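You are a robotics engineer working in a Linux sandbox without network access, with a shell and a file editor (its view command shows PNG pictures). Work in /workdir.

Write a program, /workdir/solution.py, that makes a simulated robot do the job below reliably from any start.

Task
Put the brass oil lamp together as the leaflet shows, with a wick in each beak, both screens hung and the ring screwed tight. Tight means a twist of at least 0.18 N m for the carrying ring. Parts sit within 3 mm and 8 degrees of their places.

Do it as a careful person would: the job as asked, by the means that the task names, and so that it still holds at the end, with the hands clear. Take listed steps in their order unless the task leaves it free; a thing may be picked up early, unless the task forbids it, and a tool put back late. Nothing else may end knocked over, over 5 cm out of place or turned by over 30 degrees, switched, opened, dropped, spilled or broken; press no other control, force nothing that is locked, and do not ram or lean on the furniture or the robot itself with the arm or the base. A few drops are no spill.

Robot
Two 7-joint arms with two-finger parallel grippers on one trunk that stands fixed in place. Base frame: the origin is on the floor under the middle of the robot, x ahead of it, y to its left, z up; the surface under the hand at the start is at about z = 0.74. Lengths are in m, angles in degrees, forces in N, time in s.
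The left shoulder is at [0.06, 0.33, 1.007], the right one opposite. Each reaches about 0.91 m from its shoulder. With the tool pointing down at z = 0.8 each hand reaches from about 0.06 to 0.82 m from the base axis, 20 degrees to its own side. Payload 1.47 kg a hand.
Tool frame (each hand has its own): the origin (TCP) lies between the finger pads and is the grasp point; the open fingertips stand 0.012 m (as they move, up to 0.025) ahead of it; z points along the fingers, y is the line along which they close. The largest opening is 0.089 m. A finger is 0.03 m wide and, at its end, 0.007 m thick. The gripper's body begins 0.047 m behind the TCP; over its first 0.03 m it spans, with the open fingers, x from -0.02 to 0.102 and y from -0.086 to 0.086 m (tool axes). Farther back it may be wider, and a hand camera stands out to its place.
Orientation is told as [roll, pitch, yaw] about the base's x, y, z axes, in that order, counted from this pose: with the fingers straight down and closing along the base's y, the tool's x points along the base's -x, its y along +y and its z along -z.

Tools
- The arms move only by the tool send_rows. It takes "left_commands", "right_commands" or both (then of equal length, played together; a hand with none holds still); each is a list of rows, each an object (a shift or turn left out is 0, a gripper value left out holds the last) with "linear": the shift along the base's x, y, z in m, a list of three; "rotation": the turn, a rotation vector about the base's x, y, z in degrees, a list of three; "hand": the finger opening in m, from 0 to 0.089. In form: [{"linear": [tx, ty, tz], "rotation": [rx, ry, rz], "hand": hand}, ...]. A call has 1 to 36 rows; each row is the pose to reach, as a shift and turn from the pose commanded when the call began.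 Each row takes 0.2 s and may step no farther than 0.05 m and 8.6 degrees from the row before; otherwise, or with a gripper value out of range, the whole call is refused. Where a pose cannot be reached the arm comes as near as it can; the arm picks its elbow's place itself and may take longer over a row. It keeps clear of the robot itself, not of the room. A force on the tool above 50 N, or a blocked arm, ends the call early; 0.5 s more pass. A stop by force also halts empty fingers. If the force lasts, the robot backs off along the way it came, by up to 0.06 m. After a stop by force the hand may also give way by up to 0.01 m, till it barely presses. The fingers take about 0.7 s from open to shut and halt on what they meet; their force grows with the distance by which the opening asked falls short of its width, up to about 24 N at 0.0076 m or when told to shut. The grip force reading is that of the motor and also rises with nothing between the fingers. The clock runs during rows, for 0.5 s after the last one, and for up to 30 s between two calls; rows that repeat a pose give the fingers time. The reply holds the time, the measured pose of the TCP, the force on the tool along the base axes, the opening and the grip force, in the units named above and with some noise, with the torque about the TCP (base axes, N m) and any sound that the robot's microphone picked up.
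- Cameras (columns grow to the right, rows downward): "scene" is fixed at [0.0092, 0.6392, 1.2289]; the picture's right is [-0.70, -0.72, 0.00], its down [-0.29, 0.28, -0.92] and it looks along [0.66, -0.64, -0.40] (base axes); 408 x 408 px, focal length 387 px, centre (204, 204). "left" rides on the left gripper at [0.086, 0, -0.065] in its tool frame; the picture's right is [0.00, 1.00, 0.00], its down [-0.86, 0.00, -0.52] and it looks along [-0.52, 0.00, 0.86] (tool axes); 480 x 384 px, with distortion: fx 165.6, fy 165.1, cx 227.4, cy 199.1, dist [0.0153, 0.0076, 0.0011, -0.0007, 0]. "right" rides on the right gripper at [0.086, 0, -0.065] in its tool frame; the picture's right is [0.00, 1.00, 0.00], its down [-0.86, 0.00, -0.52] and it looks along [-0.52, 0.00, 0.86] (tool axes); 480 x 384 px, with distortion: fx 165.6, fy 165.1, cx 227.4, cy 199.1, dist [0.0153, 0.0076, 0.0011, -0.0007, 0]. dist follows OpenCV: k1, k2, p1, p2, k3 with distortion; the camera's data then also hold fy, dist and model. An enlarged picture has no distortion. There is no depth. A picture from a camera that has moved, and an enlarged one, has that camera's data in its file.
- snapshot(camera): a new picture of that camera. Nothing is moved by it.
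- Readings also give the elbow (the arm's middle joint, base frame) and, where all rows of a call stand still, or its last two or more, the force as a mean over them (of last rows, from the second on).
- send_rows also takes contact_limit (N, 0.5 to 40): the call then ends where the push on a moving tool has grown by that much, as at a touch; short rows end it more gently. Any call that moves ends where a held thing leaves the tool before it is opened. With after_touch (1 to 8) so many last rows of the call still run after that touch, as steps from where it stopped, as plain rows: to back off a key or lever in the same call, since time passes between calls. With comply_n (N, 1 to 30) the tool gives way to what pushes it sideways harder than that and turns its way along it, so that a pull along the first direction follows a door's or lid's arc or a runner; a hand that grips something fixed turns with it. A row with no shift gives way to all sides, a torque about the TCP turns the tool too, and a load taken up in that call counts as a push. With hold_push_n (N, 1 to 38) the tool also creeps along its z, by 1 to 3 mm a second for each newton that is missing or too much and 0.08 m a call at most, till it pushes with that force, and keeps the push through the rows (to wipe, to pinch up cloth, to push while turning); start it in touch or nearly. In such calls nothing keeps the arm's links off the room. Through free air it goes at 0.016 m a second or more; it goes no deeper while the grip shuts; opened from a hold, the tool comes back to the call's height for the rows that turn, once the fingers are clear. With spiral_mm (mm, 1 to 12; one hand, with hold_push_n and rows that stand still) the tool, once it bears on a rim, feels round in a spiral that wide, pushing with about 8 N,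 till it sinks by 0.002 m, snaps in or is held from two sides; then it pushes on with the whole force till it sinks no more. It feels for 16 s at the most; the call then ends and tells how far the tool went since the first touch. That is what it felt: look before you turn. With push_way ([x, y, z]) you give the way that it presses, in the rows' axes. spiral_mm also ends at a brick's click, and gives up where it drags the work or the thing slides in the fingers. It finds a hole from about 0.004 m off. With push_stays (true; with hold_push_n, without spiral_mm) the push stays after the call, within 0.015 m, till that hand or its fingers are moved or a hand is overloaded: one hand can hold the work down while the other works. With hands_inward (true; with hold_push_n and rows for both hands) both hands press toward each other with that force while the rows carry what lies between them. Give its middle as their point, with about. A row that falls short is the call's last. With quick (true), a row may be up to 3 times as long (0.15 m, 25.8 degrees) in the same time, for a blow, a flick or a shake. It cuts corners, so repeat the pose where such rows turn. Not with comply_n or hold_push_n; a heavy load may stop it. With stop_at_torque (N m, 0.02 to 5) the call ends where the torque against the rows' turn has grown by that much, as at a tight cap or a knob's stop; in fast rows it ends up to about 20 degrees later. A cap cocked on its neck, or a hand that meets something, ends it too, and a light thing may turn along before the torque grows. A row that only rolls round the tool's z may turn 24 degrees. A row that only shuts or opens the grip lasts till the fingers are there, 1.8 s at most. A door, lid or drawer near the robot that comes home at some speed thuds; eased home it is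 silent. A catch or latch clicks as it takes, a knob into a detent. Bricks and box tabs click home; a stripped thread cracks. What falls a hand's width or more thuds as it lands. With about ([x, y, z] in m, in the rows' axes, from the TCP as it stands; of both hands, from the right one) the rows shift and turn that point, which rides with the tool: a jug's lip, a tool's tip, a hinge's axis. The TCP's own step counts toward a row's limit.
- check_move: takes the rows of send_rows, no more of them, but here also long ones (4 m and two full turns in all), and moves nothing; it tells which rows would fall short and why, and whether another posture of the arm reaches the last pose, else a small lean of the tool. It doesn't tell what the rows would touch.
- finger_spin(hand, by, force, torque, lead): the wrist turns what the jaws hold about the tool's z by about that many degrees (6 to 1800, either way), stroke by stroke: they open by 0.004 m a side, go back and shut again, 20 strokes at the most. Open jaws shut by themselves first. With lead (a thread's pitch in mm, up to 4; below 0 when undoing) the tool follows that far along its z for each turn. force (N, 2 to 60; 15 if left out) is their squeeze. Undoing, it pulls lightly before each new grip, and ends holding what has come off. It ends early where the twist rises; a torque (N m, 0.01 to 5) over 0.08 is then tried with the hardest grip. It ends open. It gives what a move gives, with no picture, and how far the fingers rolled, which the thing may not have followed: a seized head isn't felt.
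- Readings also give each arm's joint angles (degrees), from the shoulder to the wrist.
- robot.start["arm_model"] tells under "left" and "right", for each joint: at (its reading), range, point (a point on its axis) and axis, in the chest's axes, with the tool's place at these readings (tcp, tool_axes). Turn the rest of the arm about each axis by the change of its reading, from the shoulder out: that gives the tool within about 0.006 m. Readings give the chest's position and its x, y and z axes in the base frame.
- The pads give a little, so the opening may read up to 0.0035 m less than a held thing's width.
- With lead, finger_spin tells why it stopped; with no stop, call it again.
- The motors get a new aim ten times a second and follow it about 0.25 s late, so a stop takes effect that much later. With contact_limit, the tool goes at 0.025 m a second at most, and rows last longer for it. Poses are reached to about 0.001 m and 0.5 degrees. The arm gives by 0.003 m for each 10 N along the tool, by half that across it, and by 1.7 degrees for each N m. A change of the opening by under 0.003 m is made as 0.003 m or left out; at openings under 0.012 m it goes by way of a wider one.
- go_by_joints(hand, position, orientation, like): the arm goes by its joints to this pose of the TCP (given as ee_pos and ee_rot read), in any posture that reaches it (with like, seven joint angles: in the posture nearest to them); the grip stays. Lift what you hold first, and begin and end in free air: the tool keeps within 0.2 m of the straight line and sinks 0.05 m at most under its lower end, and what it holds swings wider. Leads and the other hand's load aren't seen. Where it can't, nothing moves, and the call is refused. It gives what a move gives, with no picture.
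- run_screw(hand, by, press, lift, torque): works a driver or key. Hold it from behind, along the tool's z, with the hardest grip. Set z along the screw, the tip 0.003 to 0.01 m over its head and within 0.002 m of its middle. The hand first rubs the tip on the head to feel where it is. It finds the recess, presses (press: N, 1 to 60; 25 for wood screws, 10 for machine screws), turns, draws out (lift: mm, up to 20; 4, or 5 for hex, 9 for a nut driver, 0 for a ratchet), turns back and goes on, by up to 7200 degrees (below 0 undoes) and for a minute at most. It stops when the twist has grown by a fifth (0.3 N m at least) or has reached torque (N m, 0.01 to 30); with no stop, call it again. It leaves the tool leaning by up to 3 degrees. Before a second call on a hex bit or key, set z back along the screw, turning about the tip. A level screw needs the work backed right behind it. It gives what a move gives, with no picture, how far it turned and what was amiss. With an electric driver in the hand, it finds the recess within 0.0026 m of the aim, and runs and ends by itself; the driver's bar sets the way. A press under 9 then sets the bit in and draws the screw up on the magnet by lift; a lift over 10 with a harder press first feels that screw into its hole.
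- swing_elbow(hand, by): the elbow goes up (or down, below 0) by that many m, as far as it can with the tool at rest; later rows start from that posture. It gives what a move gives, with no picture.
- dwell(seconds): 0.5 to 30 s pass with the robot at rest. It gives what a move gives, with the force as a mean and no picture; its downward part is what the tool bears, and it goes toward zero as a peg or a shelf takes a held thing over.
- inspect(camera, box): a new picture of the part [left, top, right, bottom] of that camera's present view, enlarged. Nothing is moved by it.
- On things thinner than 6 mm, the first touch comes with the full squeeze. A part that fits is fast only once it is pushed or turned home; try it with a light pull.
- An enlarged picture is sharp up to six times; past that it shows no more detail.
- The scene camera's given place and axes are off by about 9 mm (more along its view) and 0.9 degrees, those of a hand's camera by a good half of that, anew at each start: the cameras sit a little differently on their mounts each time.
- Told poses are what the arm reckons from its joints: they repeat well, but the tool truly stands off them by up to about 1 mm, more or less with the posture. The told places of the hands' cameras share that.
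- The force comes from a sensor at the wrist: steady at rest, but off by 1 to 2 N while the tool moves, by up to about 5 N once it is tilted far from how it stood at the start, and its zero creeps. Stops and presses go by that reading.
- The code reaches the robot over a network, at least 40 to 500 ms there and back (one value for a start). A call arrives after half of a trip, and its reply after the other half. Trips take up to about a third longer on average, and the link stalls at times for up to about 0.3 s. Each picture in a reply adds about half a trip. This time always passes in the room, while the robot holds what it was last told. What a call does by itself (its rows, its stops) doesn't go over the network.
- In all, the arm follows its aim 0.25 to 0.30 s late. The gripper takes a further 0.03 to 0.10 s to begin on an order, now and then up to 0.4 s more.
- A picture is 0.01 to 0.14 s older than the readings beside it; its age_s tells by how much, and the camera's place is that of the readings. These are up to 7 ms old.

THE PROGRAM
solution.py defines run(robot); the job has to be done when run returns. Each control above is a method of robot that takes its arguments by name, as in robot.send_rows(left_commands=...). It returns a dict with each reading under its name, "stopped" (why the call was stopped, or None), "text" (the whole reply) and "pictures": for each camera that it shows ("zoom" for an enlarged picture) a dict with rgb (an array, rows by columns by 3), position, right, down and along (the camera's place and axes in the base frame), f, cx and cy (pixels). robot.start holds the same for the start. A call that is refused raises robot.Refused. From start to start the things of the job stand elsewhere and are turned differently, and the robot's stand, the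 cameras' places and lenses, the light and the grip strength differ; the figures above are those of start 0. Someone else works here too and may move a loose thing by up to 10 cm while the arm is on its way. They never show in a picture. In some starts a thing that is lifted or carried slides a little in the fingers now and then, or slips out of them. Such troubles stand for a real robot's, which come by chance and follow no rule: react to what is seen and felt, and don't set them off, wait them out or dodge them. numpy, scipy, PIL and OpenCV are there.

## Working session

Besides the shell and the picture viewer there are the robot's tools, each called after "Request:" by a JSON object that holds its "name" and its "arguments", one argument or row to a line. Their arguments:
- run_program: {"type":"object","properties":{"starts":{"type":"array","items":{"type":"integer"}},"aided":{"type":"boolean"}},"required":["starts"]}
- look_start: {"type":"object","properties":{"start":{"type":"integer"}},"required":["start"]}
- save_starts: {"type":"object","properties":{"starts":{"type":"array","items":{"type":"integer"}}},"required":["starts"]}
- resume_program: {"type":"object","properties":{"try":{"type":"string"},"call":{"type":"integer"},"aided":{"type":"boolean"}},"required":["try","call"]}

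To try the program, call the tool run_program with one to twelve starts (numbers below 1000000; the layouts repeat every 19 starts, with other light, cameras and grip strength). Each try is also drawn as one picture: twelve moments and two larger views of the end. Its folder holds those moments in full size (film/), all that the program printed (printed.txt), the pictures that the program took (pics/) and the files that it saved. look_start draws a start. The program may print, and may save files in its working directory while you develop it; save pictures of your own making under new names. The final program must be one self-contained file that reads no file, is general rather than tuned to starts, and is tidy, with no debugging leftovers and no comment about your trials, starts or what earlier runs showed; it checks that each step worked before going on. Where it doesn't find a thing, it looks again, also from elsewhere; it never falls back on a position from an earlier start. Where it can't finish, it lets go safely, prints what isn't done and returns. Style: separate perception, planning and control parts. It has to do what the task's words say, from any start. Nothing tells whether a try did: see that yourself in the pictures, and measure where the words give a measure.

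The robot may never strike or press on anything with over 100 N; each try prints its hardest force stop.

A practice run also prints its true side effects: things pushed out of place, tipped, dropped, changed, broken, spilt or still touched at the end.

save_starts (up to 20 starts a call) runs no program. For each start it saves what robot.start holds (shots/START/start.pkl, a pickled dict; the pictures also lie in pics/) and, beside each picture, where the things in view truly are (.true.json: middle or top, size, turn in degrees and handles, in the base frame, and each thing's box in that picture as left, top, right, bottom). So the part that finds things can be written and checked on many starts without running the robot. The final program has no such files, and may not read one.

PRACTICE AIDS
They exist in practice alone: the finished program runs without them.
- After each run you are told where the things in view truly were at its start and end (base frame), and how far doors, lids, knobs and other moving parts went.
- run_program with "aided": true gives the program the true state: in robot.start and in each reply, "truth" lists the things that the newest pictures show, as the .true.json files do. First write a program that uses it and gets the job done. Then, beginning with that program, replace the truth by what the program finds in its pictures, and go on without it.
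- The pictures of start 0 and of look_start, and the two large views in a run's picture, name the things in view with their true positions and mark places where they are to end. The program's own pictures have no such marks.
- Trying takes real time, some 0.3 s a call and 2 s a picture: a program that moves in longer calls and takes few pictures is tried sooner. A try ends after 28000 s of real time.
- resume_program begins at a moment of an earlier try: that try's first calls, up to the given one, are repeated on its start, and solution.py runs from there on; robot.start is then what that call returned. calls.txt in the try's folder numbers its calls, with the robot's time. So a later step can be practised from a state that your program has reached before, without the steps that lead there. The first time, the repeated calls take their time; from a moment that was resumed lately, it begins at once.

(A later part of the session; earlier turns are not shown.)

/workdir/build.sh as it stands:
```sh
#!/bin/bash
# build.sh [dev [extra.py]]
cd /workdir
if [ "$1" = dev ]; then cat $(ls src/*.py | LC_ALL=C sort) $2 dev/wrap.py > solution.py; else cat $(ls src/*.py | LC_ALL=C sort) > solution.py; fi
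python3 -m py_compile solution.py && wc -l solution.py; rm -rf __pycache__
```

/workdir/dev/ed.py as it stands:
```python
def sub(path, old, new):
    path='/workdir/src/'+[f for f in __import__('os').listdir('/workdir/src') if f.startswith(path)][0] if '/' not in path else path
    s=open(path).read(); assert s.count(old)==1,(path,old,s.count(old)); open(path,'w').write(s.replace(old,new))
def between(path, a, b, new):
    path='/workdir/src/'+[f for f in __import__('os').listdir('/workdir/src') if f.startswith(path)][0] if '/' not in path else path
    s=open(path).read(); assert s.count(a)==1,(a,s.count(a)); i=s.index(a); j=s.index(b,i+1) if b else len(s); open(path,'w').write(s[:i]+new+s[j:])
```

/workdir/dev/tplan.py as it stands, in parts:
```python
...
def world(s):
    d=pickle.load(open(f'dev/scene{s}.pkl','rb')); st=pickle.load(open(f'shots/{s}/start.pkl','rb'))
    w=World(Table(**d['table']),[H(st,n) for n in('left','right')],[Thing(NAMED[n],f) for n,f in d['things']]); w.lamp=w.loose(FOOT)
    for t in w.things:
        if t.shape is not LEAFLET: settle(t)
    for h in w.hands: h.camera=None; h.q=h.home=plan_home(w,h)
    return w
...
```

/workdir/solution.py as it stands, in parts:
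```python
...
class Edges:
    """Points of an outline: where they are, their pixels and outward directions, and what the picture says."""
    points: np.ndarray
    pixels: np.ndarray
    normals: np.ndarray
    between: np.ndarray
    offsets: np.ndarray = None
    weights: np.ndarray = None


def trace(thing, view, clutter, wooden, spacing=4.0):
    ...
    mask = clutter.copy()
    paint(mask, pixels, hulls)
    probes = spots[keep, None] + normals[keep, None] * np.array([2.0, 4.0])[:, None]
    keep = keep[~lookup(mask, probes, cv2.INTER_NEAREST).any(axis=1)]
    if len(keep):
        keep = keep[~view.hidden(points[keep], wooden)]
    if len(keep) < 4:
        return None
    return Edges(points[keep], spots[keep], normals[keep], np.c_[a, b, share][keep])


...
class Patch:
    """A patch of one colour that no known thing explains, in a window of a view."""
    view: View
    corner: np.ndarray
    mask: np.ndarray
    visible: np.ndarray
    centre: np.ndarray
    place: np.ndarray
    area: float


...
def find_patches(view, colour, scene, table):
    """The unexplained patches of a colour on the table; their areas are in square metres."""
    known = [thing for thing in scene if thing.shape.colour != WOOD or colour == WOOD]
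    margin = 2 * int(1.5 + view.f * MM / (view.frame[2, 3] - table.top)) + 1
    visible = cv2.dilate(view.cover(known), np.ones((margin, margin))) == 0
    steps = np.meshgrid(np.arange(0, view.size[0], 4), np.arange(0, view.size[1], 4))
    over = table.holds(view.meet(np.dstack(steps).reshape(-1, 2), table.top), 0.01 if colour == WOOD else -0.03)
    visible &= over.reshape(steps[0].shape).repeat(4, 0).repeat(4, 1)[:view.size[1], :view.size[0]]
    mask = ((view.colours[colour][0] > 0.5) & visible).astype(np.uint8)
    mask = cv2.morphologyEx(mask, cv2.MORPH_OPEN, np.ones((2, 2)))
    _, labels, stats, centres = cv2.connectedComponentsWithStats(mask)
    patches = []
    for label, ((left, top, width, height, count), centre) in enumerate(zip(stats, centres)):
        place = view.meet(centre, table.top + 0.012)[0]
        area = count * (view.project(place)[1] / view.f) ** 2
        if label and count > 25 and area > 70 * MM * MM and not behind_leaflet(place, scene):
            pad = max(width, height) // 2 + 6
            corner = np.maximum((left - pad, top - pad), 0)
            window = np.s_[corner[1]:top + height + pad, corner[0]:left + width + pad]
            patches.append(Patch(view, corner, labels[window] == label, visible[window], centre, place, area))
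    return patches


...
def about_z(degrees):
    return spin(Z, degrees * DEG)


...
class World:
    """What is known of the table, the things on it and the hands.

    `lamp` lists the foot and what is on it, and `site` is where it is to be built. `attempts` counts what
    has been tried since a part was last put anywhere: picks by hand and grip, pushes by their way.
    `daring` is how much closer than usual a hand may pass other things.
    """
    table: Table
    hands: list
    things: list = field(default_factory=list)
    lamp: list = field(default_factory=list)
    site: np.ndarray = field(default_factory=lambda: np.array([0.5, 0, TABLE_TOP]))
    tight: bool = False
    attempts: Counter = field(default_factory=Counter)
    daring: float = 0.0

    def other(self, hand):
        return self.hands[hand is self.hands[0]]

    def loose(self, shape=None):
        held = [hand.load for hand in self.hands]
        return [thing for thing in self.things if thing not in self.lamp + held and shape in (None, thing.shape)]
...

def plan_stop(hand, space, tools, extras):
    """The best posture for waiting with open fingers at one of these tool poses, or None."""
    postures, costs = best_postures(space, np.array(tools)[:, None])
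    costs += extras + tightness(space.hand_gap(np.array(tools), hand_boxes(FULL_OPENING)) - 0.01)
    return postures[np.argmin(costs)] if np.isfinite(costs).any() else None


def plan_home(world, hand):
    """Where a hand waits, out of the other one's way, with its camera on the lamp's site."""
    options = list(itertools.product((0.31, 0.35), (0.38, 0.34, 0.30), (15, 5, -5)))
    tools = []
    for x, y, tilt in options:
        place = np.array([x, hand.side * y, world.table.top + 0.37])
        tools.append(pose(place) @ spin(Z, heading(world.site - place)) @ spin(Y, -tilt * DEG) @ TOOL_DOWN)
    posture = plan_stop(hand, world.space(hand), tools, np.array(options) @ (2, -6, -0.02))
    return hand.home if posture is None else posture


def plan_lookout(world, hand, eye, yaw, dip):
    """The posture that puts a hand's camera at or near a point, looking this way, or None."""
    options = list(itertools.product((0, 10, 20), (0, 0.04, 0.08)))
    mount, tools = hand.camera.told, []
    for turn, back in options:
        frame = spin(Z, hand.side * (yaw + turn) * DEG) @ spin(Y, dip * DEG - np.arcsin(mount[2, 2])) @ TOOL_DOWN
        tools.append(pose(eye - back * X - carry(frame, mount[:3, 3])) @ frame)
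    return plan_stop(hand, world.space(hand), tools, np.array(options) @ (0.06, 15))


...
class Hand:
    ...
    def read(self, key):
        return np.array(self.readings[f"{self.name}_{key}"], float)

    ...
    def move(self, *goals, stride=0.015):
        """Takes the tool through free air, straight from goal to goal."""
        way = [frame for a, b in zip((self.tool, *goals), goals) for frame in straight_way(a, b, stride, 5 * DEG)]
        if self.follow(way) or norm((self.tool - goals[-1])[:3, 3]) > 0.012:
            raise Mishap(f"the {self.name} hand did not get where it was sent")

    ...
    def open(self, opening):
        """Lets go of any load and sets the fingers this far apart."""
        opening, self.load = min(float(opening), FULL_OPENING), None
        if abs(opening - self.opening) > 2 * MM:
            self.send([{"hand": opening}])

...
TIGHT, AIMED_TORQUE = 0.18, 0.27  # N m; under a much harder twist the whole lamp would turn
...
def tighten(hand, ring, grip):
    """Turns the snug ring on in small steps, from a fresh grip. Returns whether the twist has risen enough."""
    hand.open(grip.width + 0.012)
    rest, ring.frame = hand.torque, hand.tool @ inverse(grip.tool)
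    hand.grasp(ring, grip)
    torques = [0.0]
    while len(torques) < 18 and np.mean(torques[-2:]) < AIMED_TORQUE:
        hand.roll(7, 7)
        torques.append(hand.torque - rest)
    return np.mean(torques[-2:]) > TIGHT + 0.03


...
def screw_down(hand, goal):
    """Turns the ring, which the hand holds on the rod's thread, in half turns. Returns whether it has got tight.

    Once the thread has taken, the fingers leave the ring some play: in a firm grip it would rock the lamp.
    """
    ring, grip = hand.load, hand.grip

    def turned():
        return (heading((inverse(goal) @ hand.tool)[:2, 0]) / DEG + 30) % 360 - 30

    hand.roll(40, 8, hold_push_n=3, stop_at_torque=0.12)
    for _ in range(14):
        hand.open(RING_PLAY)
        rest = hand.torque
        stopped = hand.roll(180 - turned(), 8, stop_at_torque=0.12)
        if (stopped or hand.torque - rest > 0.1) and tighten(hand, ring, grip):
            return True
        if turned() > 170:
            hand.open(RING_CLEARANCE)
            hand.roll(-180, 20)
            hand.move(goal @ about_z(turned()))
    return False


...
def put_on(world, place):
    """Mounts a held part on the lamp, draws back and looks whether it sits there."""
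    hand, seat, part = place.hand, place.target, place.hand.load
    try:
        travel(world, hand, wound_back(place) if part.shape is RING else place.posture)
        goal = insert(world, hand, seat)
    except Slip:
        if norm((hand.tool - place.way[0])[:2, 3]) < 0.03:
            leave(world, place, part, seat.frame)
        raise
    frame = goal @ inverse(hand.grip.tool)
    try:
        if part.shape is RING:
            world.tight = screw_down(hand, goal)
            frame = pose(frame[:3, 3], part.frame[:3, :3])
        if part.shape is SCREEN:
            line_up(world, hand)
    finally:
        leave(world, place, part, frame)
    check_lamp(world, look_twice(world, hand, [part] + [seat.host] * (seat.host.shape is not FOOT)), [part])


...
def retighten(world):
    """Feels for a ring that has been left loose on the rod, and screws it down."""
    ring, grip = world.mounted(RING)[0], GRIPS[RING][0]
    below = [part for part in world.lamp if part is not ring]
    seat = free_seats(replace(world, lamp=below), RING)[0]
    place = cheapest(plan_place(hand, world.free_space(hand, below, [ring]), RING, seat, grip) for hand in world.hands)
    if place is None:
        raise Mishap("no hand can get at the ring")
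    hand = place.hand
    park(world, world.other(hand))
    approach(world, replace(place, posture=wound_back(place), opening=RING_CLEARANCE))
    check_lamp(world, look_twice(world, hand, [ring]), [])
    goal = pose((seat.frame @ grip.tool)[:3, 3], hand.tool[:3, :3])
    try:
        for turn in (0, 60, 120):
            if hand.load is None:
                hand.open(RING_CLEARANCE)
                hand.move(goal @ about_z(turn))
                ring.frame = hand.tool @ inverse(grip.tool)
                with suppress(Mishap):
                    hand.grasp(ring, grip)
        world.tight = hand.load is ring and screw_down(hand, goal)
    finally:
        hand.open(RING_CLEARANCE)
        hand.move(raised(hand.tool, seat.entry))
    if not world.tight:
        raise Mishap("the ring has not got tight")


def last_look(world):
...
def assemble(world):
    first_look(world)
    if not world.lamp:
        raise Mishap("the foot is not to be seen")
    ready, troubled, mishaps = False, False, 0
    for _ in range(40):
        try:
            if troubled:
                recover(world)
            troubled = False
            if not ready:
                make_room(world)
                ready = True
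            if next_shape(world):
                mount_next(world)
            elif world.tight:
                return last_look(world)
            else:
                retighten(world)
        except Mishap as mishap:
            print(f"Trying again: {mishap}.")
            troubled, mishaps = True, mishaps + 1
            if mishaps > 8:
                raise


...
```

```bash
cd /workdir; export OMP_NUM_THREADS=1 OPENBLAS_NUM_THREADS=1; rm -rf /tmp/src_043b; cp -r src /tmp/src_043b; head -5 runs/043_start248/calls.txt; grep -n "\.tight\|tight:\|plan_stop\|between\b" src/*.py | grep -v "turn_between\|\"\"\""
cat > /tmp/e3.py <<'E'
exec(open('/workdir/dev/ed.py').read())
def S(f,a,b): sub('/workdir/src/'+f+'.py',a,b)
S('c_vision','    between: np.ndarray\n','')
S('c_vision','normals[keep], np.c_[a, b, share][keep])','normals[keep])')
S('c_vision_find','    place: np.ndarray\n','')
S('c_vision_find','visible[window], centre, place, area)','visible[window], centre, area)')
S('e_planning','def plan_stop(hand, space,','def plan_stop(space,')
S('e_planning','posture = plan_stop(hand, world','posture = plan_stop(world')
S('e_planning','return plan_stop(hand, world','return plan_stop(world')
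S('g_job','plan_stop(hand, world','plan_stop(world')
S('e_planning','    tight: bool = False\n','    ring_torque: float | None = None\n')
S('e_planning','''    `daring` is how much closer than usual a hand may pass other things.
''','''    `ring_torque` is the twist that the ring has taken, once it is tight.
    `daring` is how much closer than usual a hand may pass other things.
''')
F='g_job'
S(F,'from a fresh grip. Returns whether the twist has risen enough."""','from a fresh grip. Returns the twist that it has taken."""')
S(F,'    return np.mean(torques[-2:]) > TIGHT + 0.03\n','    return np.mean(torques[-2:])\n')
S(F,'in half turns. Returns whether it has got tight.','in half turns. Returns its twist once tight, or None.')
S(F,'''and tighten(hand, ring, grip):
            return True
''','''and (torque := tighten(hand, ring, grip)) > TIGHT + 0.03:
            return torque
''')
S(F,'''            hand.move(goal @ about_z(turned()))
    return False
''','''            hand.move(goal @ about_z(turned()))
    return None
''')
S(F,'            world.tight = screw_down(hand, goal)\n','            world.ring_torque = screw_down(hand, goal)\n')
S(F,'        world.tight = hand.load is ring and screw_down(hand, goal)\n','        if hand.load is ring:\n            world.ring_torque = screw_down(hand, goal)\n')
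S(F,'    if not world.tight:\n        raise','    if not world.ring_torque:\n        raise')
S(F,'elif world.tight:','elif world.ring_torque:')
S(F,'''    if not world.tight:
        undone.append("ring not tight")
    print(f"Not done: {', '.join(undone)}." if undone else "The lamp is put together.")
''','''    if not world.ring_torque:
        undone.append("ring not tight")
    if undone:
        print(f"Not done: {', '.join(undone)}.")
    else:
        print(f"The lamp is put together, with the ring tightened to {world.ring_torque:.2f} N m.")
''')
E
python3 /tmp/e3.py; ./build.sh; awk 'length>120 {print FILENAME":"FNR": "$0}' solution.py; grep -n "\.tight\b\|ring_torque\|_say\|pickle\|truth" solution.py; python3 dev/tfirst.py 043_start239; python3 dev/tplan.py 2; grep "^2 " /tmp/p_old.txt; diff -r /tmp/src_043b src | head -120
```

```text
1 1.1 s send_rows
2 2.3 s send_rows
3 3.9 s go_by_joints
4 4.2 s inspect
5 5.8 s go_by_joints
src/c_vision.py:186:    between: np.ndarray
src/e_planning.py:130:    between = [np.linspace(a, b, int(norm((b - a)[:, :3, 3]).max(initial=0) / 0.018) + 2)[1:-1]
src/e_planning.py:132:    for tools in itertools.chain(corners[::-1], *between):
src/e_planning.py:214:    tight: bool = False
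src/e_planning.py:565:def plan_stop(hand, space, tools, extras):
src/e_planning.py:579:    posture = plan_stop(hand, world.space(hand), tools, np.array(options) @ (2, -6, -0.02))
src/e_planning.py:590:    return plan_stop(hand, world.space(hand), tools, np.array(options) @ (0.06, 15))
src/g_job.py:101:        travel(world, hand, plan_stop(hand, world.space(hand), tools, np.arange(3)))
src/g_job.py:386:            world.tight = screw_down(hand, goal)
src/g_job.py:535:        world.tight = hand.load is ring and screw_down(hand, goal)
src/g_job.py:539:    if not world.tight:
src/g_job.py:573:            elif world.tight:
src/g_job.py:597:    if not world.tight:
2692 solution.py
1535:    `ring_torque` is the twist that the ring has taken, once it is tight.
1543:    ring_torque: float | None = None
2463:            world.ring_torque = screw_down(hand, goal)
2613:            world.ring_torque = screw_down(hand, goal)
2617:    if not world.ring_torque:
2651:            elif world.ring_torque:
2675:    if not world.ring_torque:
2680:        print(f"The lamp is put together, with the ring tightened to {world.ring_torque:.2f} N m.")
043_start239 8 missing [] [] 19s
2 site [0.51 0.01] aside ['drip dish'] r0/0.2/0.1 shift ('r', 0.5) | bal:l1/0.0/0.1 dis:r0/0.2/0.1 bea:r0/0.1/0.1 fon:l0/0.0/0.7 hol:r0/0.0/0.0 hol:l0/0.0/0.0 hol:r0/0.0/0.0 hol:l0/0.0/0.0 cov:l2/0.4/0.4 arm:r0/0.0/0.0 scr:r4/0.1/0.2 scr:r5/0.5/1.1 rin:r3/0.6>0/0.8/0.0 t=27
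2 site [0.51 0.01] aside ['drip dish'] r0/0.2/0.1 shift ('r', 0.5) | bal:l1/0.0/0.1 dis:r0/0.2/0.1 bea:r0/0.1/0.1 fon:l0/0.0/0.7 hol:r0/0.0/0.0 hol:l0/0.0/0.0 hol:r0/0.0/0.0 hol:l0/0.0/0.0 cov:l2/0.4/0.4 arm:r0/0.0/0.0 scr:r4/0.1/0.2 scr:r5/0.5/1.1 rin:r3/0.6>0/0.8/0.0 t=28
diff -r /tmp/src_043b/c_vision.py src/c_vision.py
186d185
<     between: np.ndarray
219c218
<     return Edges(points[keep], spots[keep], normals[keep], np.c_[a, b, share][keep])
---
>     return Edges(points[keep], spots[keep], normals[keep])
diff -r /tmp/src_043b/c_vision_find.py src/c_vision_find.py
92d91
<     place: np.ndarray
120c119
<             patches.append(Patch(view, corner, labels[window] == label, visible[window], centre, place, area))
---
>             patches.append(Patch(view, corner, labels[window] == label, visible[window], centre, area))
diff -r /tmp/src_043b/e_planning.py src/e_planning.py
206a207
>     `ring_torque` is the twist that the ring has taken, once it is tight.
214c215
<     tight: bool = False
---
>     ring_torque: float | None = None
565c566
< def plan_stop(hand, space, tools, extras):
---
> def plan_stop(space, tools, extras):
579c580
<     posture = plan_stop(hand, world.space(hand), tools, np.array(options) @ (2, -6, -0.02))
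---
>     posture = plan_stop(world.space(hand), tools, np.array(options) @ (2, -6, -0.02))
590c591
<     return plan_stop(hand, world.space(hand), tools, np.array(options) @ (0.06, 15))
---
>     return plan_stop(world.space(hand), tools, np.array(options) @ (0.06, 15))
diff -r /tmp/src_043b/g_job.py src/g_job.py
101c101
<         travel(world, hand, plan_stop(hand, world.space(hand), tools, np.arange(3)))
---
>         travel(world, hand, plan_stop(world.space(hand), tools, np.arange(3)))
311c311
<     """Turns the snug ring on in small steps, from a fresh grip. Returns whether the twist has risen enough."""
---
>     """Turns the snug ring on in small steps, from a fresh grip. Returns the twist that it has taken."""
319c319
<     return np.mean(torques[-2:]) > TIGHT + 0.03
---
>     return np.mean(torques[-2:])
328c328
<     """Turns the ring, which the hand holds on the rod's thread, in half turns. Returns whether it has got tight.
---
>     """Turns the ring, which the hand holds on the rod's thread, in half turns. Returns its twist once tight, or None.
342,343c342,343
<         if (stopped or hand.torque - rest > 0.1) and tighten(hand, ring, grip):
<             return True
---
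>         if (stopped or hand.torque - rest > 0.1) and (torque := tighten(hand, ring, grip)) > TIGHT + 0.03:
>             return torque
348c348
<     return False
---
>     return None
386c386
<             world.tight = screw_down(hand, goal)
---
>             world.ring_torque = screw_down(hand, goal)
535c535,536
<         world.tight = hand.load is ring and screw_down(hand, goal)
---
>         if hand.load is ring:
>             world.ring_torque = screw_down(hand, goal)
539c540
<     if not world.tight:
---
>     if not world.ring_torque:
573c574
<             elif world.tight:
---
>             elif world.ring_torque:
597c598
<     if not world.tight:
---
>     if not world.ring_torque:
599c600,603
<     print(f"Not done: {', '.join(undone)}." if undone else "The lamp is put together.")
---
>     if undone:
>         print(f"Not done: {', '.join(undone)}.")
>     else:
>         print(f"The lamp is put together, with the ring tightened to {world.ring_torque:.2f} N m.")
```

Request:
{"name": "run_program", "arguments": {
  "starts": [249,250,251,252,253,254,255,256,257,258,259,260]
}}

```text
start 249: the program ran to its end; ended at 779 s after 427 calls; force stops 0; side effects: none; picture: runs/044_start249/film.png
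truly, at the start (base frame, m): lamp foot middle [0.719, -0.074, 0.844], turned 151.0 degrees; lamp baluster middle [0.415, 0.134, 0.759], turned -92.0 degrees; drip dish middle [0.528, 0.037, 0.75], turned -13.0 degrees; brass bead middle [0.473, 0.254, 0.75], turned 94.0 degrees; oil font middle [0.568, 0.389, 0.755], turned -175.0 degrees; wick holder middle [0.621, -0.468, 0.757], turned 162.0 degrees; wick holder middle [0.589, -0.146, 0.757], turned -14.0 degrees; wick holder middle [0.472, -0.162, 0.757], turned 150.0 degrees; wick holder middle [0.367, -0.19, 0.757], turned -112.0 degrees; domed cover middle [0.744, 0.127, 0.753], turned -52.0 degrees; screen arm middle [0.544, -0.396, 0.751], turned 85.0 degrees; lamp screen middle [0.699, -0.38, 0.746], turned 168.0 degrees; lamp screen middle [0.392, -0.067, 0.746], turned -109.0 degrees; carrying ring middle [0.554, -0.248, 0.748], turned -169.0 degrees; wick stand middle [0.422, -0.3, 0.753], turned -90.0 degrees; screen rest middle [0.637, -0.25, 0.772], turned -90.0 degrees
truly, at the end (base frame, m): lamp foot middle [0.511, 0.004, 0.844], turned 150.0 degrees; lamp baluster middle [0.512, 0.004, 0.799], turned -36.0 degrees; drip dish middle [0.511, 0.004, 0.828], turned -152.0 degrees; brass bead middle [0.511, 0.004, 0.848], turned -127.0 degrees; oil font middle [0.512, 0.003, 0.873], turned 125.0 degrees; wick holder middle [0.552, 0.032, 0.893], turned -151.0 degrees; wick holder middle [0.471, -0.025, 0.893], turned 9.0 degrees; wick holder middle [0.483, 0.044, 0.893], turned 156.0 degrees; wick holder middle [0.54, -0.037, 0.893], turned -93.0 degrees; domed cover middle [0.511, 0.004, 0.901], turned -86.0 degrees; screen arm middle [0.511, 0.004, 0.925], turned -55.0 degrees; lamp screen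 middle [0.466, 0.067, 0.916], turned 125.0 degrees; lamp screen middle [0.557, -0.06, 0.916], turned -55.0 degrees; carrying ring middle [0.511, 0.004, 0.965], turned -94.0 degrees; wick stand middle [0.422, -0.3, 0.753], turned -90.0 degrees
The lamp is put together, with the ring tightened to 0.27 N m.

start 250: the program ran to its end; ended at 1029 s after 559 calls; force stops 0; side effects: none; picture: runs/044_start250/film.png
truly, at the start (base frame, m): lamp foot middle [0.676, -0.155, 0.844], turned -150.0 degrees; lamp baluster middle [0.368, 0.152, 0.759], turned -70.0 degrees; drip dish middle [0.537, 0.085, 0.75], turned -7.0 degrees; brass bead middle [0.436, 0.178, 0.75], turned -104.0 degrees; oil font middle [0.543, 0.296, 0.755], turned 56.0 degrees; wick holder middle [0.422, -0.558, 0.757], turned 164.0 degrees; wick holder middle [0.564, -0.569, 0.757], turned 17.0 degrees; wick holder middle [0.439, -0.248, 0.757], turned -2.0 degrees; wick holder middle [0.499, -0.495, 0.757], turned 59.0 degrees; domed cover middle [0.811, 0.121, 0.753], turned 39.0 degrees; screen arm middle [0.439, -0.191, 0.751], turned -4.0 degrees; lamp screen middle [0.494, -0.237, 0.746], turned -50.0 degrees; lamp screen middle [0.73, -0.381, 0.758], turned 85.0 degrees; carrying ring middle [0.573, -0.497, 0.748], turned -137.0 degrees; wick stand middle [0.422, -0.4, 0.753], turned -90.0 degrees; screen rest middle [0.637, -0.35, 0.772], turned -90.0 degrees
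truly, at the end (base frame, m): lamp foot middle [0.415, -0.012, 0.844], turned -150.0 degrees; lamp baluster middle [0.415, -0.012, 0.799], turned -45.0 degrees; drip dish middle [0.416, -0.012, 0.828], turned 81.0 degrees; brass bead middle [0.414, -0.012, 0.848], turned 42.0 degrees; oil font middle [0.415, -0.011, 0.873], turned 134.0 degrees; wick holder middle [0.38, 0.025, 0.893], turned -45.0 degrees; wick holder middle [0.45, 0.023, 0.893], turned 81.0 degrees; wick holder middle [0.449, -0.047, 0.893], turned -49.0 degrees; wick holder middle [0.379, -0.046, 0.893], turned 117.0 degrees; domed cover middle [0.415, -0.012, 0.901], turned 41.0 degrees; screen arm middle [0.415, -0.012, 0.925], turned -46.0 degrees; lamp screen middle [0.361, 0.044, 0.916], turned 134.0 degrees; lamp screen middle [0.469, -0.068, 0.916], turned -46.0 degrees; carrying ring middle [0.415, -0.012, 0.965], turned -105.0 degrees; wick stand middle [0.422, -0.4, 0.753], turned -90.0 degrees
Trying again: the oil font slipped out of the fingers.
Trying again: the oil font does not go into its seat.
The lamp is put together, with the ring tightened to 0.28 N m.

start 251: the program ran to its end; ended at 1056 s after 556 calls; force stops 0; side effects: none; picture: runs/044_start251/film.png
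truly, at the start (base frame, m): lamp foot middle [0.598, -0.041, 0.844], turned -8.0 degrees; lamp baluster middle [0.628, 0.317, 0.759], turned -166.0 degrees; drip dish middle [0.53, 0.141, 0.75], turned -109.0 degrees; brass bead middle [0.703, 0.319, 0.75], turned 139.0 degrees; oil font middle [0.477, 0.369, 0.755], turned 53.0 degrees; wick holder middle [0.535, -0.207, 0.747], turned 101.0 degrees; wick holder middle [0.427, 0.017, 0.757], turned -37.0 degrees; wick holder middle [0.562, -0.255, 0.757], turned 162.0 degrees; wick holder middle [0.57, -0.314, 0.757], turned 168.0 degrees; domed cover middle [0.762, 0.155, 0.753], turned -156.0 degrees; screen arm middle [0.501, -0.499, 0.751], turned -107.0 degrees; lamp screen middle [0.653, -0.179, 0.76], turned 97.0 degrees; lamp screen middle [0.512, -0.173, 0.746], turned 93.0 degrees; carrying ring middle [0.588, -0.39, 0.748], turned -163.0 degrees; wick stand middle [0.422, -0.3, 0.753], turned -90.0 degrees
truly, at the end (base frame, m): lamp foot middle [0.413, -0.088, 0.844], turned -6.0 degrees; lamp baluster middle [0.414, -0.088, 0.799], turned 132.0 degrees; drip dish middle [0.413, -0.088, 0.828], turned -139.0 degrees; brass bead middle [0.413, -0.088, 0.848], turned -61.0 degrees; oil font middle [0.413, -0.087, 0.873], turned 33.0 degrees; wick holder middle [0.441, -0.129, 0.893], turned 123.0 degrees; wick holder middle [0.372, -0.114, 0.893], turned -64.0 degrees; wick holder middle [0.386, -0.046, 0.893], turned -91.0 degrees; wick holder middle [0.455, -0.06, 0.893], turned -158.0 degrees; domed cover middle [0.413, -0.087, 0.901], turned -134.0 degrees; screen arm middle [0.413, -0.088, 0.925], turned 124.0 degrees; lamp screen middle [0.653, -0.179, 0.76], turned 97.0 degrees; lamp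 screen middle [0.456, -0.152, 0.913], turned -56.0 degrees; carrying ring middle [0.588, -0.39, 0.748], turned -163.0 degrees; wick stand middle [0.422, -0.3, 0.753], turned -90.0 degrees
Trying again: no hand can get the screen to its seat.
Trying again: no hand can get the screen to its seat.
Trying again: no hand can get the screen to its seat.
Trying again: no hand can get the screen to its seat.
Trying again: no hand can get the screen to its seat.
Trying again: no hand can get the screen to its seat.
Trying again: no hand can get the screen to its seat.
Trying again: no hand can get the screen to its seat.
Trying again: no hand can get the screen to its seat.
Giving up: no hand can get the screen to its seat.
Not done: screen not mounted, carrying ring not mounted, ring not tight.

start 252: the program ran to its end; ended at 986 s after 464 calls; force stops 0; side effects: none; picture: runs/044_start252/film.png
truly, at the start (base frame, m): lamp foot middle [0.502, 0.061, 0.844], turned -177.0 degrees; lamp baluster middle [0.389, 0.017, 0.759], turned 150.0 degrees; drip dish middle [0.347, 0.248, 0.75], turned 25.0 degrees; brass bead middle [0.227, 0.198, 0.75], turned 157.0 degrees; oil font middle [0.339, 0.436, 0.755], turned -112.0 degrees; wick holder middle [0.41, -0.169, 0.757], turned -102.0 degrees; wick holder middle [0.339, -0.063, 0.757], turned 28.0 degrees; domed cover middle [0.626, 0.225, 0.753], turned 94.0 degrees; screen arm middle [0.371, -0.224, 0.751], turned -90.0 degrees; lamp screen middle [0.461, -0.295, 0.746], turned 93.0 degrees; lamp screen middle [0.42, -0.392, 0.746], turned -67.0 degrees; carrying ring middle [0.35, -0.348, 0.748], turned -179.0 degrees; screen rest middle [0.487, -0.15, 0.772], turned -90.0 degrees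; wick stand middle [0.272, -0.2, 0.753], turned -90.0 degrees; leaflet middle [0.727, -0.194, 0.873], turned -90.0 degrees
truly, at the end (base frame, m): lamp foot middle [0.491, 0.009, 0.844], turned 178.0 degrees; lamp baluster middle [0.491, 0.01, 0.799], turned -160.0 degrees; drip dish middle [0.491, 0.009, 0.828], turned 46.0 degrees; brass bead middle [0.492, 0.009, 0.848], turned -123.0 degrees; oil font middle [0.492, 0.01, 0.873], turned -142.0 degrees; wick holder middle [0.523, -0.029, 0.893], turned -98.0 degrees; wick holder middle [0.531, 0.04, 0.893], turned 71.0 degrees; wick holder middle [0.461, 0.049, 0.893], turned 52.0 degrees; wick holder middle [0.453, -0.021, 0.893], turned -3.0 degrees; domed cover middle [0.492, 0.009, 0.901], turned 75.0 degrees; screen arm middle [0.492, 0.009, 0.925], turned -51.0 degrees; lamp screen middle [0.443, 0.07, 0.916], turned 129.0 degrees; lamp screen middle [0.54, -0.052, 0.916], turned -51.0 degrees; carrying ring middle [0.491, 0.009, 0.965], turned -17.0 degrees; wick stand middle [0.272, -0.2, 0.753], turned -90.0 degrees
Trying again: the screen arm slipped out of the fingers.
The lamp is put together, with the ring tightened to 0.28 N m.

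start 253: the program ran to its end; ended at 853 s after 477 calls; force stops 0; side effects: none; picture: runs/044_start253/film.png
truly, at the start (base frame, m): lamp foot middle [0.566, -0.114, 0.844], turned 144.0 degrees; lamp baluster middle [0.597, 0.03, 0.759], turned 35.0 degrees; drip dish middle [0.756, -0.015, 0.75], turned -171.0 degrees; brass bead middle [0.435, 0.003, 0.75], turned 138.0 degrees; oil font middle [0.416, 0.215, 0.755], turned 113.0 degrees; wick holder middle [0.498, -0.587, 0.757], turned 179.0 degrees; wick holder middle [0.546, -0.493, 0.757], turned -54.0 degrees; wick holder middle [0.38, -0.561, 0.757], turned -38.0 degrees; wick holder middle [0.515, -0.241, 0.757], turned 145.0 degrees; domed cover middle [0.629, 0.153, 0.753], turned 59.0 degrees; screen arm middle [0.41, -0.13, 0.751], turned 64.0 degrees; lamp screen middle [0.417, -0.281, 0.748], turned -45.0 degrees; lamp screen middle [0.576, -0.252, 0.746], turned 86.0 degrees; carrying ring middle [0.393, -0.257, 0.748], turned -102.0 degrees; screen rest middle [0.587, -0.35, 0.772], turned -90.0 degrees; wick stand middle [0.372, -0.401, 0.753], turned -90.0 degrees
truly, at the end (base frame, m): lamp foot middle [0.369, -0.091, 0.844], turned 152.0 degrees; lamp baluster middle [0.37, -0.09, 0.799], turned 122.0 degrees; drip dish middle [0.369, -0.091, 0.828], turned -44.0 degrees; brass bead middle [0.369, -0.091, 0.848], turned 16.0 degrees; oil font middle [0.369, -0.09, 0.873], turned 37.0 degrees; wick holder middle [0.339, -0.05, 0.893], turned -48.0 degrees; wick holder middle [0.408, -0.06, 0.893], turned -7.0 degrees; wick holder middle [0.399, -0.13, 0.893], turned -47.0 degrees; wick holder middle [0.329, -0.12, 0.893], turned 175.0 degrees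; domed cover middle [0.369, -0.091, 0.901], turned 20.0 degrees; screen arm middle [0.369, -0.091, 0.925], turned 127.0 degrees; lamp screen middle [0.322, -0.029, 0.916], turned 127.0 degrees; lamp screen middle [0.416, -0.153, 0.916], turned -53.0 degrees; carrying ring middle [0.369, -0.091, 0.965], turned -20.0 degrees; wick stand middle [0.373, -0.401, 0.753], turned -90.0 degrees
Trying again: the carrying ring slipped out of the fingers.
The lamp is put together, with the ring tightened to 0.28 N m.

start 254: the program ran to its end; ended at 1860 s after 989 calls; force stops 0; side effects: none; picture: runs/044_start254/film.png
truly, at the start (base frame, m): lamp foot middle [0.657, 0.02, 0.844], turned -83.0 degrees; lamp baluster middle [0.441, 0.202, 0.759], turned 80.0 degrees; drip dish middle [0.62, 0.214, 0.75], turned -86.0 degrees; brass bead middle [0.403, 0.044, 0.75], turned 55.0 degrees; oil font middle [0.467, 0.372, 0.755], turned -74.0 degrees; wick holder middle [0.371, -0.255, 0.757], turned 144.0 degrees; wick holder middle [0.66, -0.416, 0.757], turned -177.0 degrees; wick holder middle [0.544, -0.418, 0.757], turned 76.0 degrees; wick holder middle [0.357, -0.349, 0.757], turned 37.0 degrees; domed cover middle [0.768, 0.344, 0.753], turned 62.0 degrees; screen arm middle [0.605, -0.323, 0.751], turned -7.0 degrees; lamp screen middle [0.535, -0.156, 0.746], turned 40.0 degrees; lamp screen middle [0.383, -0.095, 0.746], turned 0.0 degrees; carrying ring middle [0.598, -0.4, 0.748], turned -15.0 degrees; wick stand middle [0.422, -0.25, 0.753], turned -90.0 degrees; screen rest middle [0.637, -0.2, 0.772], turned -90.0 degrees
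truly, at the end (base frame, m): lamp foot middle [0.504, 0.007, 0.844], turned -81.0 degrees; lamp baluster middle [0.504, 0.007, 0.799], turned 136.0 degrees; drip dish middle [0.503, 0.007, 0.828], turned 62.0 degrees; brass bead middle [0.503, 0.007, 0.848], turned -91.0 degrees; oil font middle [0.504, 0.007, 0.873], turned -54.0 degrees; wick holder middle [0.534, -0.033, 0.893], turned 105.0 degrees; wick holder middle [0.544, 0.036, 0.893], turned -132.0 degrees; wick holder middle [0.464, -0.022, 0.893], turned 128.0 degrees; wick holder middle [0.475, 0.047, 0.893], turned 154.0 degrees; domed cover middle [0.504, 0.007, 0.901], turned 30.0 degrees; screen arm middle [0.504, 0.007, 0.925], turned 127.0 degrees; lamp screen middle [0.457, 0.07, 0.916], turned 127.0 degrees; lamp screen middle [0.551, -0.055, 0.916], turned -53.0 degrees; carrying ring middle [0.598, -0.4, 0.748], turned -15.0 degrees; wick stand middle [0.422, -0.25, 0.753], turned -90.0 degrees
Trying again: the screen is not seen in its seat.
Trying again: no screen is to be seen.
Trying again: no screen is to be seen.
Trying again: no screen is to be seen.
Trying again: no screen is to be seen.
Trying again: no screen is to be seen.
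Trying again: no screen is to be seen.
Trying again: no screen is to be seen.
Trying again: no screen is to be seen.
Giving up: no screen is to be seen.
Not done: screen not mounted, carrying ring not mounted, ring not tight.

start 255: the program ran to its end; ended at 751 s after 407 calls; force stops 0; side effects: none; picture: runs/044_start255/film.png
truly, at the start (base frame, m): lamp foot middle [0.637, -0.1, 0.844], turned -90.0 degrees; lamp baluster middle [0.763, -0.157, 0.759], turned -129.0 degrees; drip dish middle [0.777, 0.072, 0.75], turned 46.0 degrees; brass bead middle [0.449, -0.067, 0.75], turned -90.0 degrees; oil font middle [0.578, 0.306, 0.755], turned -2.0 degrees; wick holder middle [0.598, -0.271, 0.757], turned -88.0 degrees; wick holder middle [0.652, -0.524, 0.757], turned 151.0 degrees; wick holder middle [0.748, -0.216, 0.757], turned 140.0 degrees; wick holder middle [0.611, -0.407, 0.757], turned -42.0 degrees; domed cover middle [0.708, 0.214, 0.753], turned -132.0 degrees; screen arm middle [0.49, -0.165, 0.751], turned -143.0 degrees; lamp screen middle [0.746, -0.401, 0.746], turned 59.0 degrees; lamp screen middle [0.645, -0.199, 0.746], turned 0.0 degrees; carrying ring middle [0.592, -0.346, 0.748], turned 23.0 degrees; wick stand middle [0.472, -0.35, 0.753], turned -90.0 degrees
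truly, at the end (base frame, m): lamp foot middle [0.496, 0.052, 0.844], turned -97.0 degrees; lamp baluster middle [0.497, 0.052, 0.799], turned -65.0 degrees; drip dish middle [0.496, 0.051, 0.828], turned -32.0 degrees; brass bead middle [0.496, 0.052, 0.848], turned 40.0 degrees; oil font middle [0.496, 0.052, 0.873], turned 41.0 degrees; wick holder middle [0.533, 0.085, 0.893], turned -48.0 degrees; wick holder middle [0.459, 0.019, 0.893], turned -144.0 degrees; wick holder middle [0.529, 0.014, 0.893], turned 85.0 degrees; wick holder middle [0.464, 0.089, 0.893], turned 76.0 degrees; domed cover middle [0.496, 0.052, 0.901], turned -148.0 degrees; screen arm middle [0.496, 0.052, 0.925], turned 131.0 degrees; lamp screen middle [0.548, -0.007, 0.916], turned -49.0 degrees; lamp screen middle [0.445, 0.11, 0.916], turned 131.0 degrees; carrying ring middle [0.496, 0.052, 0.965], turned -93.0 degrees; wick stand middle [0.472, -0.35, 0.753], turned -90.0 degrees
The lamp is put together, with the ring tightened to 0.28 N m.

start 256: the program ran to its end; ended at 756 s after 415 calls; force stops 0; side effects: none; picture: runs/044_start256/film.png
truly, at the start (base frame, m): lamp foot middle [0.451, -0.079, 0.844], turned -31.0 degrees; lamp baluster middle [0.351, 0.138, 0.759], turned 35.0 degrees; drip dish middle [0.748, -0.094, 0.75], turned -134.0 degrees; brass bead middle [0.371, 0.035, 0.75], turned -91.0 degrees; oil font middle [0.546, 0.298, 0.755], turned -90.0 degrees; wick holder middle [0.407, -0.258, 0.757], turned -74.0 degrees; wick holder middle [0.382, -0.211, 0.757], turned 137.0 degrees; wick holder middle [0.618, -0.192, 0.757], turned -86.0 degrees; wick holder middle [0.523, -0.424, 0.757], turned -51.0 degrees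; domed cover middle [0.597, 0.011, 0.753], turned -111.0 degrees; screen arm middle [0.523, -0.29, 0.751], turned 93.0 degrees; lamp screen middle [0.651, -0.248, 0.759], turned 171.0 degrees; lamp screen middle [0.462, -0.56, 0.746], turned 102.0 degrees; carrying ring middle [0.563, -0.52, 0.748], turned 106.0 degrees; wick stand middle [0.372, -0.4, 0.753], turned -90.0 degrees; screen rest middle [0.6, -0.295, 0.772], turned -99.0 degrees
truly, at the end (base frame, m): lamp foot middle [0.451, -0.079, 0.844], turned -31.0 degrees; lamp baluster middle [0.451, -0.079, 0.799], turned 54.0 degrees; drip dish middle [0.45, -0.079, 0.828], turned -51.0 degrees; brass bead middle [0.45, -0.079, 0.848], turned -94.0 degrees; oil font middle [0.45, -0.079, 0.873], turned -59.0 degrees; wick holder middle [0.477, -0.122, 0.893], turned -56.0 degrees; wick holder middle [0.424, -0.036, 0.893], turned 152.0 degrees; wick holder middle [0.493, -0.053, 0.893], turned 16.0 degrees; wick holder middle [0.408, -0.105, 0.893], turned -9.0 degrees; domed cover middle [0.451, -0.079, 0.901], turned -114.0 degrees; screen arm middle [0.451, -0.079, 0.925], turned 122.0 degrees; lamp screen middle [0.41, -0.013, 0.916], turned 122.0 degrees; lamp screen middle [0.492, -0.146, 0.916], turned -58.0 degrees; carrying ring middle [0.451, -0.079, 0.965], turned -115.0 degrees; wick stand middle [0.372, -0.4, 0.753], turned -90.0 degrees
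The lamp is put together, with the ring tightened to 0.35 N m.

start 257: the program ran to its end; ended at 944 s after 458 calls; force stops 0; side effects: none; picture: runs/044_start257/film.png
truly, at the start (base frame, m): lamp foot middle [0.596, -0.062, 0.844], turned 157.0 degrees; lamp baluster middle [0.404, 0.116, 0.759], turned 78.0 degrees; drip dish middle [0.572, 0.171, 0.75], turned 173.0 degrees; brass bead middle [0.31, 0.247, 0.75], turned -112.0 degrees; oil font middle [0.398, 0.376, 0.755], turned 103.0 degrees; wick holder middle [0.286, -0.074, 0.757], turned -61.0 degrees; wick holder middle [0.326, -0.047, 0.757], turned -3.0 degrees; wick holder middle [0.441, -0.473, 0.757], turned -10.0 degrees; wick holder middle [0.327, -0.083, 0.757], turned -23.0 degrees; domed cover middle [0.441, -0.019, 0.753], turned 36.0 degrees; screen arm middle [0.583, -0.44, 0.751], turned -163.0 degrees; lamp screen middle [0.479, -0.281, 0.746], turned 135.0 degrees; lamp screen middle [0.409, -0.2, 0.758], turned -85.0 degrees; carrying ring middle [0.624, -0.193, 0.748], turned 72.0 degrees; wick stand middle [0.322, -0.3, 0.753], turned -90.0 degrees; screen rest middle [0.537, -0.25, 0.772], turned -90.0 degrees
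truly, at the end (base frame, m): lamp foot middle [0.478, -0.001, 0.844], turned 161.0 degrees; lamp baluster middle [0.477, 0.0, 0.799], turned -9.0 degrees; drip dish middle [0.478, -0.001, 0.828], turned 110.0 degrees; brass bead middle [0.477, -0.001, 0.848], turned 0.0 degrees; oil font middle [0.478, 0.0, 0.873], turned 129.0 degrees; wick holder middle [0.446, 0.038, 0.893], turned -58.0 degrees; wick holder middle [0.44, -0.032, 0.893], turned -10.0 degrees; wick holder middle [0.517, 0.031, 0.893], turned 45.0 degrees; wick holder middle [0.51, -0.039, 0.893], turned 13.0 degrees; domed cover middle [0.478, 0.0, 0.901], turned 33.0 degrees; screen arm middle [0.478, 0.0, 0.925], turned 129.0 degrees; lamp screen middle [0.428, 0.06, 0.916], turned 129.0 degrees; lamp screen middle [0.527, -0.061, 0.916], turned -51.0 degrees; carrying ring middle [0.478, -0.001, 0.965], turned -97.0 degrees; wick stand middle [0.322, -0.3, 0.753], turned -90.0 degrees; screen rest middle [0.537, -0.25, 0.772], turned -90.0 degrees
The lamp is put together, with the ring tightened to 0.30 N m.

start 258: the program ran to its end; ended at 994 s after 539 calls; force stops 0; side effects: none; picture: runs/044_start258/film.png
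truly, at the start (base frame, m): lamp foot middle [0.605, 0.08, 0.844], turned -7.0 degrees; lamp baluster middle [0.461, -0.09, 0.759], turned -54.0 degrees; drip dish middle [0.689, 0.305, 0.75], turned 35.0 degrees; brass bead middle [0.499, 0.19, 0.75], turned 11.0 degrees; oil font middle [0.487, 0.322, 0.755], turned 144.0 degrees; wick holder middle [0.42, -0.224, 0.757], turned 165.0 degrees; wick holder middle [0.445, -0.464, 0.757], turned -7.0 degrees; wick holder middle [0.359, -0.482, 0.757], turned -96.0 degrees; wick holder middle [0.402, -0.459, 0.757], turned -153.0 degrees; domed cover middle [0.77, -0.05, 0.753], turned 96.0 degrees; screen arm middle [0.625, -0.394, 0.751], turned -119.0 degrees; lamp screen middle [0.523, -0.242, 0.758], turned 18.0 degrees; lamp screen middle [0.511, -0.167, 0.746], turned -149.0 degrees; carrying ring middle [0.684, -0.12, 0.748], turned -83.0 degrees; wick stand middle [0.422, -0.35, 0.753], turned -90.0 degrees; screen rest middle [0.567, -0.227, 0.772], turned -72.0 degrees
truly, at the end (base frame, m): lamp foot middle [0.414, 0.021, 0.844], turned -1.0 degrees; lamp baluster middle [0.414, 0.021, 0.799], turned 1.0 degrees; drip dish middle [0.413, 0.022, 0.828], turned 129.0 degrees; brass bead middle [0.414, 0.022, 0.848], turned 51.0 degrees; oil font middle [0.414, 0.021, 0.873], turned 134.0 degrees; wick holder middle [0.449, -0.014, 0.893], turned -147.0 degrees; wick holder middle [0.378, -0.014, 0.893], turned 84.0 degrees; wick holder middle [0.449, 0.056, 0.893], turned -32.0 degrees; wick holder middle [0.38, 0.057, 0.893], turned 72.0 degrees; domed cover middle [0.414, 0.022, 0.901], turned 73.0 degrees; screen arm middle [0.413, 0.022, 0.925], turned -46.0 degrees; lamp screen middle [0.468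, -0.034, 0.916], turned -46.0 degrees; lamp screen middle [0.359, 0.078, 0.916], turned 134.0 degrees; carrying ring middle [0.414, 0.021, 0.965], turned -25.0 degrees; wick stand middle [0.422, -0.35, 0.753], turned -90.0 degrees
Trying again: the wick holder slipped out of the fingers.
Trying again: the carrying ring slipped out of the fingers.
The lamp is put together, with the ring tightened to 0.31 N m.

start 259: the program ran to its end; ended at 798 s after 440 calls; force stops 0; side effects: none; picture: runs/044_start259/film.png
truly, at the start (base frame, m): lamp foot middle [0.493, -0.077, 0.844], turned -91.0 degrees; lamp baluster middle [0.45, 0.216, 0.759], turned 60.0 degrees; drip dish middle [0.482, 0.096, 0.75], turned 166.0 degrees; brass bead middle [0.613, 0.235, 0.75], turned -65.0 degrees; oil font middle [0.395, 0.385, 0.755], turned 101.0 degrees; wick holder middle [0.401, -0.255, 0.757], turned -169.0 degrees; wick holder middle [0.44, -0.196, 0.757], turned -136.0 degrees; wick holder middle [0.399, -0.143, 0.757], turned -46.0 degrees; wick holder middle [0.28, -0.447, 0.757], turned -64.0 degrees; domed cover middle [0.339, -0.056, 0.753], turned 158.0 degrees; screen arm middle [0.6, -0.203, 0.751], turned 97.0 degrees; lamp screen middle [0.29, -0.106, 0.746], turned 170.0 degrees; lamp screen middle [0.452, -0.27, 0.749], turned -135.0 degrees; carrying ring middle [0.546, -0.536, 0.748], turned 8.0 degrees; screen rest middle [0.511, -0.323, 0.772], turned -105.0 degrees; wick stand middle [0.322, -0.35, 0.753], turned -90.0 degrees
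truly, at the end (base frame, m): lamp foot middle [0.488, -0.044, 0.844], turned -94.0 degrees; lamp baluster middle [0.489, -0.044, 0.799], turned 101.0 degrees; drip dish middle [0.488, -0.045, 0.828], turned -170.0 degrees; brass bead middle [0.488, -0.044, 0.848], turned 86.0 degrees; oil font middle [0.488, -0.044, 0.873], turned 121.0 degrees; wick holder middle [0.514, -0.086, 0.893], turned -148.0 degrees; wick holder middle [0.531, -0.018, 0.893], turned -131.0 degrees; wick holder middle [0.462, -0.001, 0.893], turned -31.0 degrees; wick holder middle [0.446, -0.069, 0.893], turned 104.0 degrees; domed cover middle [0.488, -0.044, 0.901], turned 161.0 degrees; screen arm middle [0.488, -0.044, 0.925], turned 121.0 degrees; lamp screen middle [0.527, -0.111, 0.916], turned -59.0 degrees; lamp screen middle [0.448, 0.023, 0.916], turned 121.0 degrees; carrying ring middle [0.488, -0.044, 0.965], turned -99.0 degrees; wick stand middle [0.322, -0.35, 0.753], turned -90.0 degrees; screen rest middle [0.511, -0.323, 0.772], turned -105.0 degrees
The lamp is put together, with the ring tightened to 0.27 N m.

start 260: the program ran to its end; ended at 1000 s after 500 calls; force stops 1, the hardest at 50 N; side effects: none; picture: runs/044_start260/film.png
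truly, at the start (base frame, m): lamp foot middle [0.728, -0.033, 0.844], turned 2.0 degrees; lamp baluster middle [0.46, 0.252, 0.759], turned 131.0 degrees; drip dish middle [0.581, 0.141, 0.75], turned -20.0 degrees; brass bead middle [0.419, 0.026, 0.75], turned 141.0 degrees; oil font middle [0.562, 0.368, 0.755], turned -115.0 degrees; wick holder middle [0.699, -0.162, 0.757], turned 161.0 degrees; wick holder middle [0.489, -0.008, 0.757], turned 73.0 degrees; wick holder middle [0.526, -0.101, 0.757], turned 39.0 degrees; wick holder middle [0.476, -0.157, 0.757], turned -149.0 degrees; domed cover middle [0.432, 0.168, 0.753], turned 20.0 degrees; screen arm middle [0.461, -0.497, 0.751], turned 172.0 degrees; lamp screen middle [0.542, -0.033, 0.746], turned -51.0 degrees; lamp screen middle [0.703, -0.447, 0.758], turned -61.0 degrees; carrying ring middle [0.735, -0.229, 0.748], turned 72.0 degrees; wick stand middle [0.422, -0.3, 0.753], turned -90.0 degrees; screen rest middle [0.637, -0.25, 0.772], turned -90.0 degrees
truly, at the end (base frame, m): lamp foot middle [0.446, 0.136, 0.844], turned 0.0 degrees; lamp baluster middle [0.446, 0.135, 0.799], turned 126.0 degrees; drip dish middle [0.446, 0.135, 0.828], turned 27.0 degrees; brass bead middle [0.446, 0.135, 0.848], turned 145.0 degrees; oil font middle [0.446, 0.135, 0.873], turned -131.0 degrees; wick holder middle [0.478, 0.172, 0.893], turned -167.0 degrees; wick holder middle [0.408, 0.168, 0.893], turned 80.0 degrees; wick holder middle [0.483, 0.102, 0.893], turned 52.0 degrees; wick holder middle [0.413, 0.098, 0.893], turned -118.0 degrees; domed cover middle [0.446, 0.136, 0.901], turned 10.0 degrees; screen arm middle [0.446, 0.135, 0.925], turned -41.0 degrees; lamp screen middle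 [0.505, 0.085, 0.916], turned -41.0 degrees; lamp screen middle [0.387, 0.186, 0.916], turned 139.0 degrees; carrying ring middle [0.446, 0.136, 0.965], turned -89.0 degrees; wick stand middle [0.422, -0.3, 0.753], turned -90.0 degrees
Trying again: the right hand did not get where it was sent.
The lamp is put together, with the ring tightened to 0.28 N m.
```

```bash
cd /workdir; ls runs/044_start260 runs/044_start260/film; ls runs/044_start260/pics | wc -l; ls runs/044_start260/pics | head -8; cat runs/044_start260/printed.txt; grep -v "inspect\|go_by_joints$\|send_rows$" runs/044_start260/calls.txt | head; tail -3 runs/044_start260/calls.txt
```

```text
runs/044_start260:
calls.txt
film
film.png
pics
printed.txt
solution.py

runs/044_start260/film:
00_0s.png
01_26s.png
02_94s.png
03_120s.png
04_174s.png
05_224s.png
06_323s.png
07_403s.png
08_561s.png
09_693s.png
10_907s.png
11_1000s.png
328
000_left.json
000_left.png
000_right.json
000_right.png
000_scene.json
000_scene.png
004_zoom.json
004_zoom.png
Trying again: the right hand did not get where it was sent.
The lamp is put together, with the ring tightened to 0.28 N m.
498 999.7 s send_rows
499 999.9 s inspect
500 1000.3 s inspect
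```

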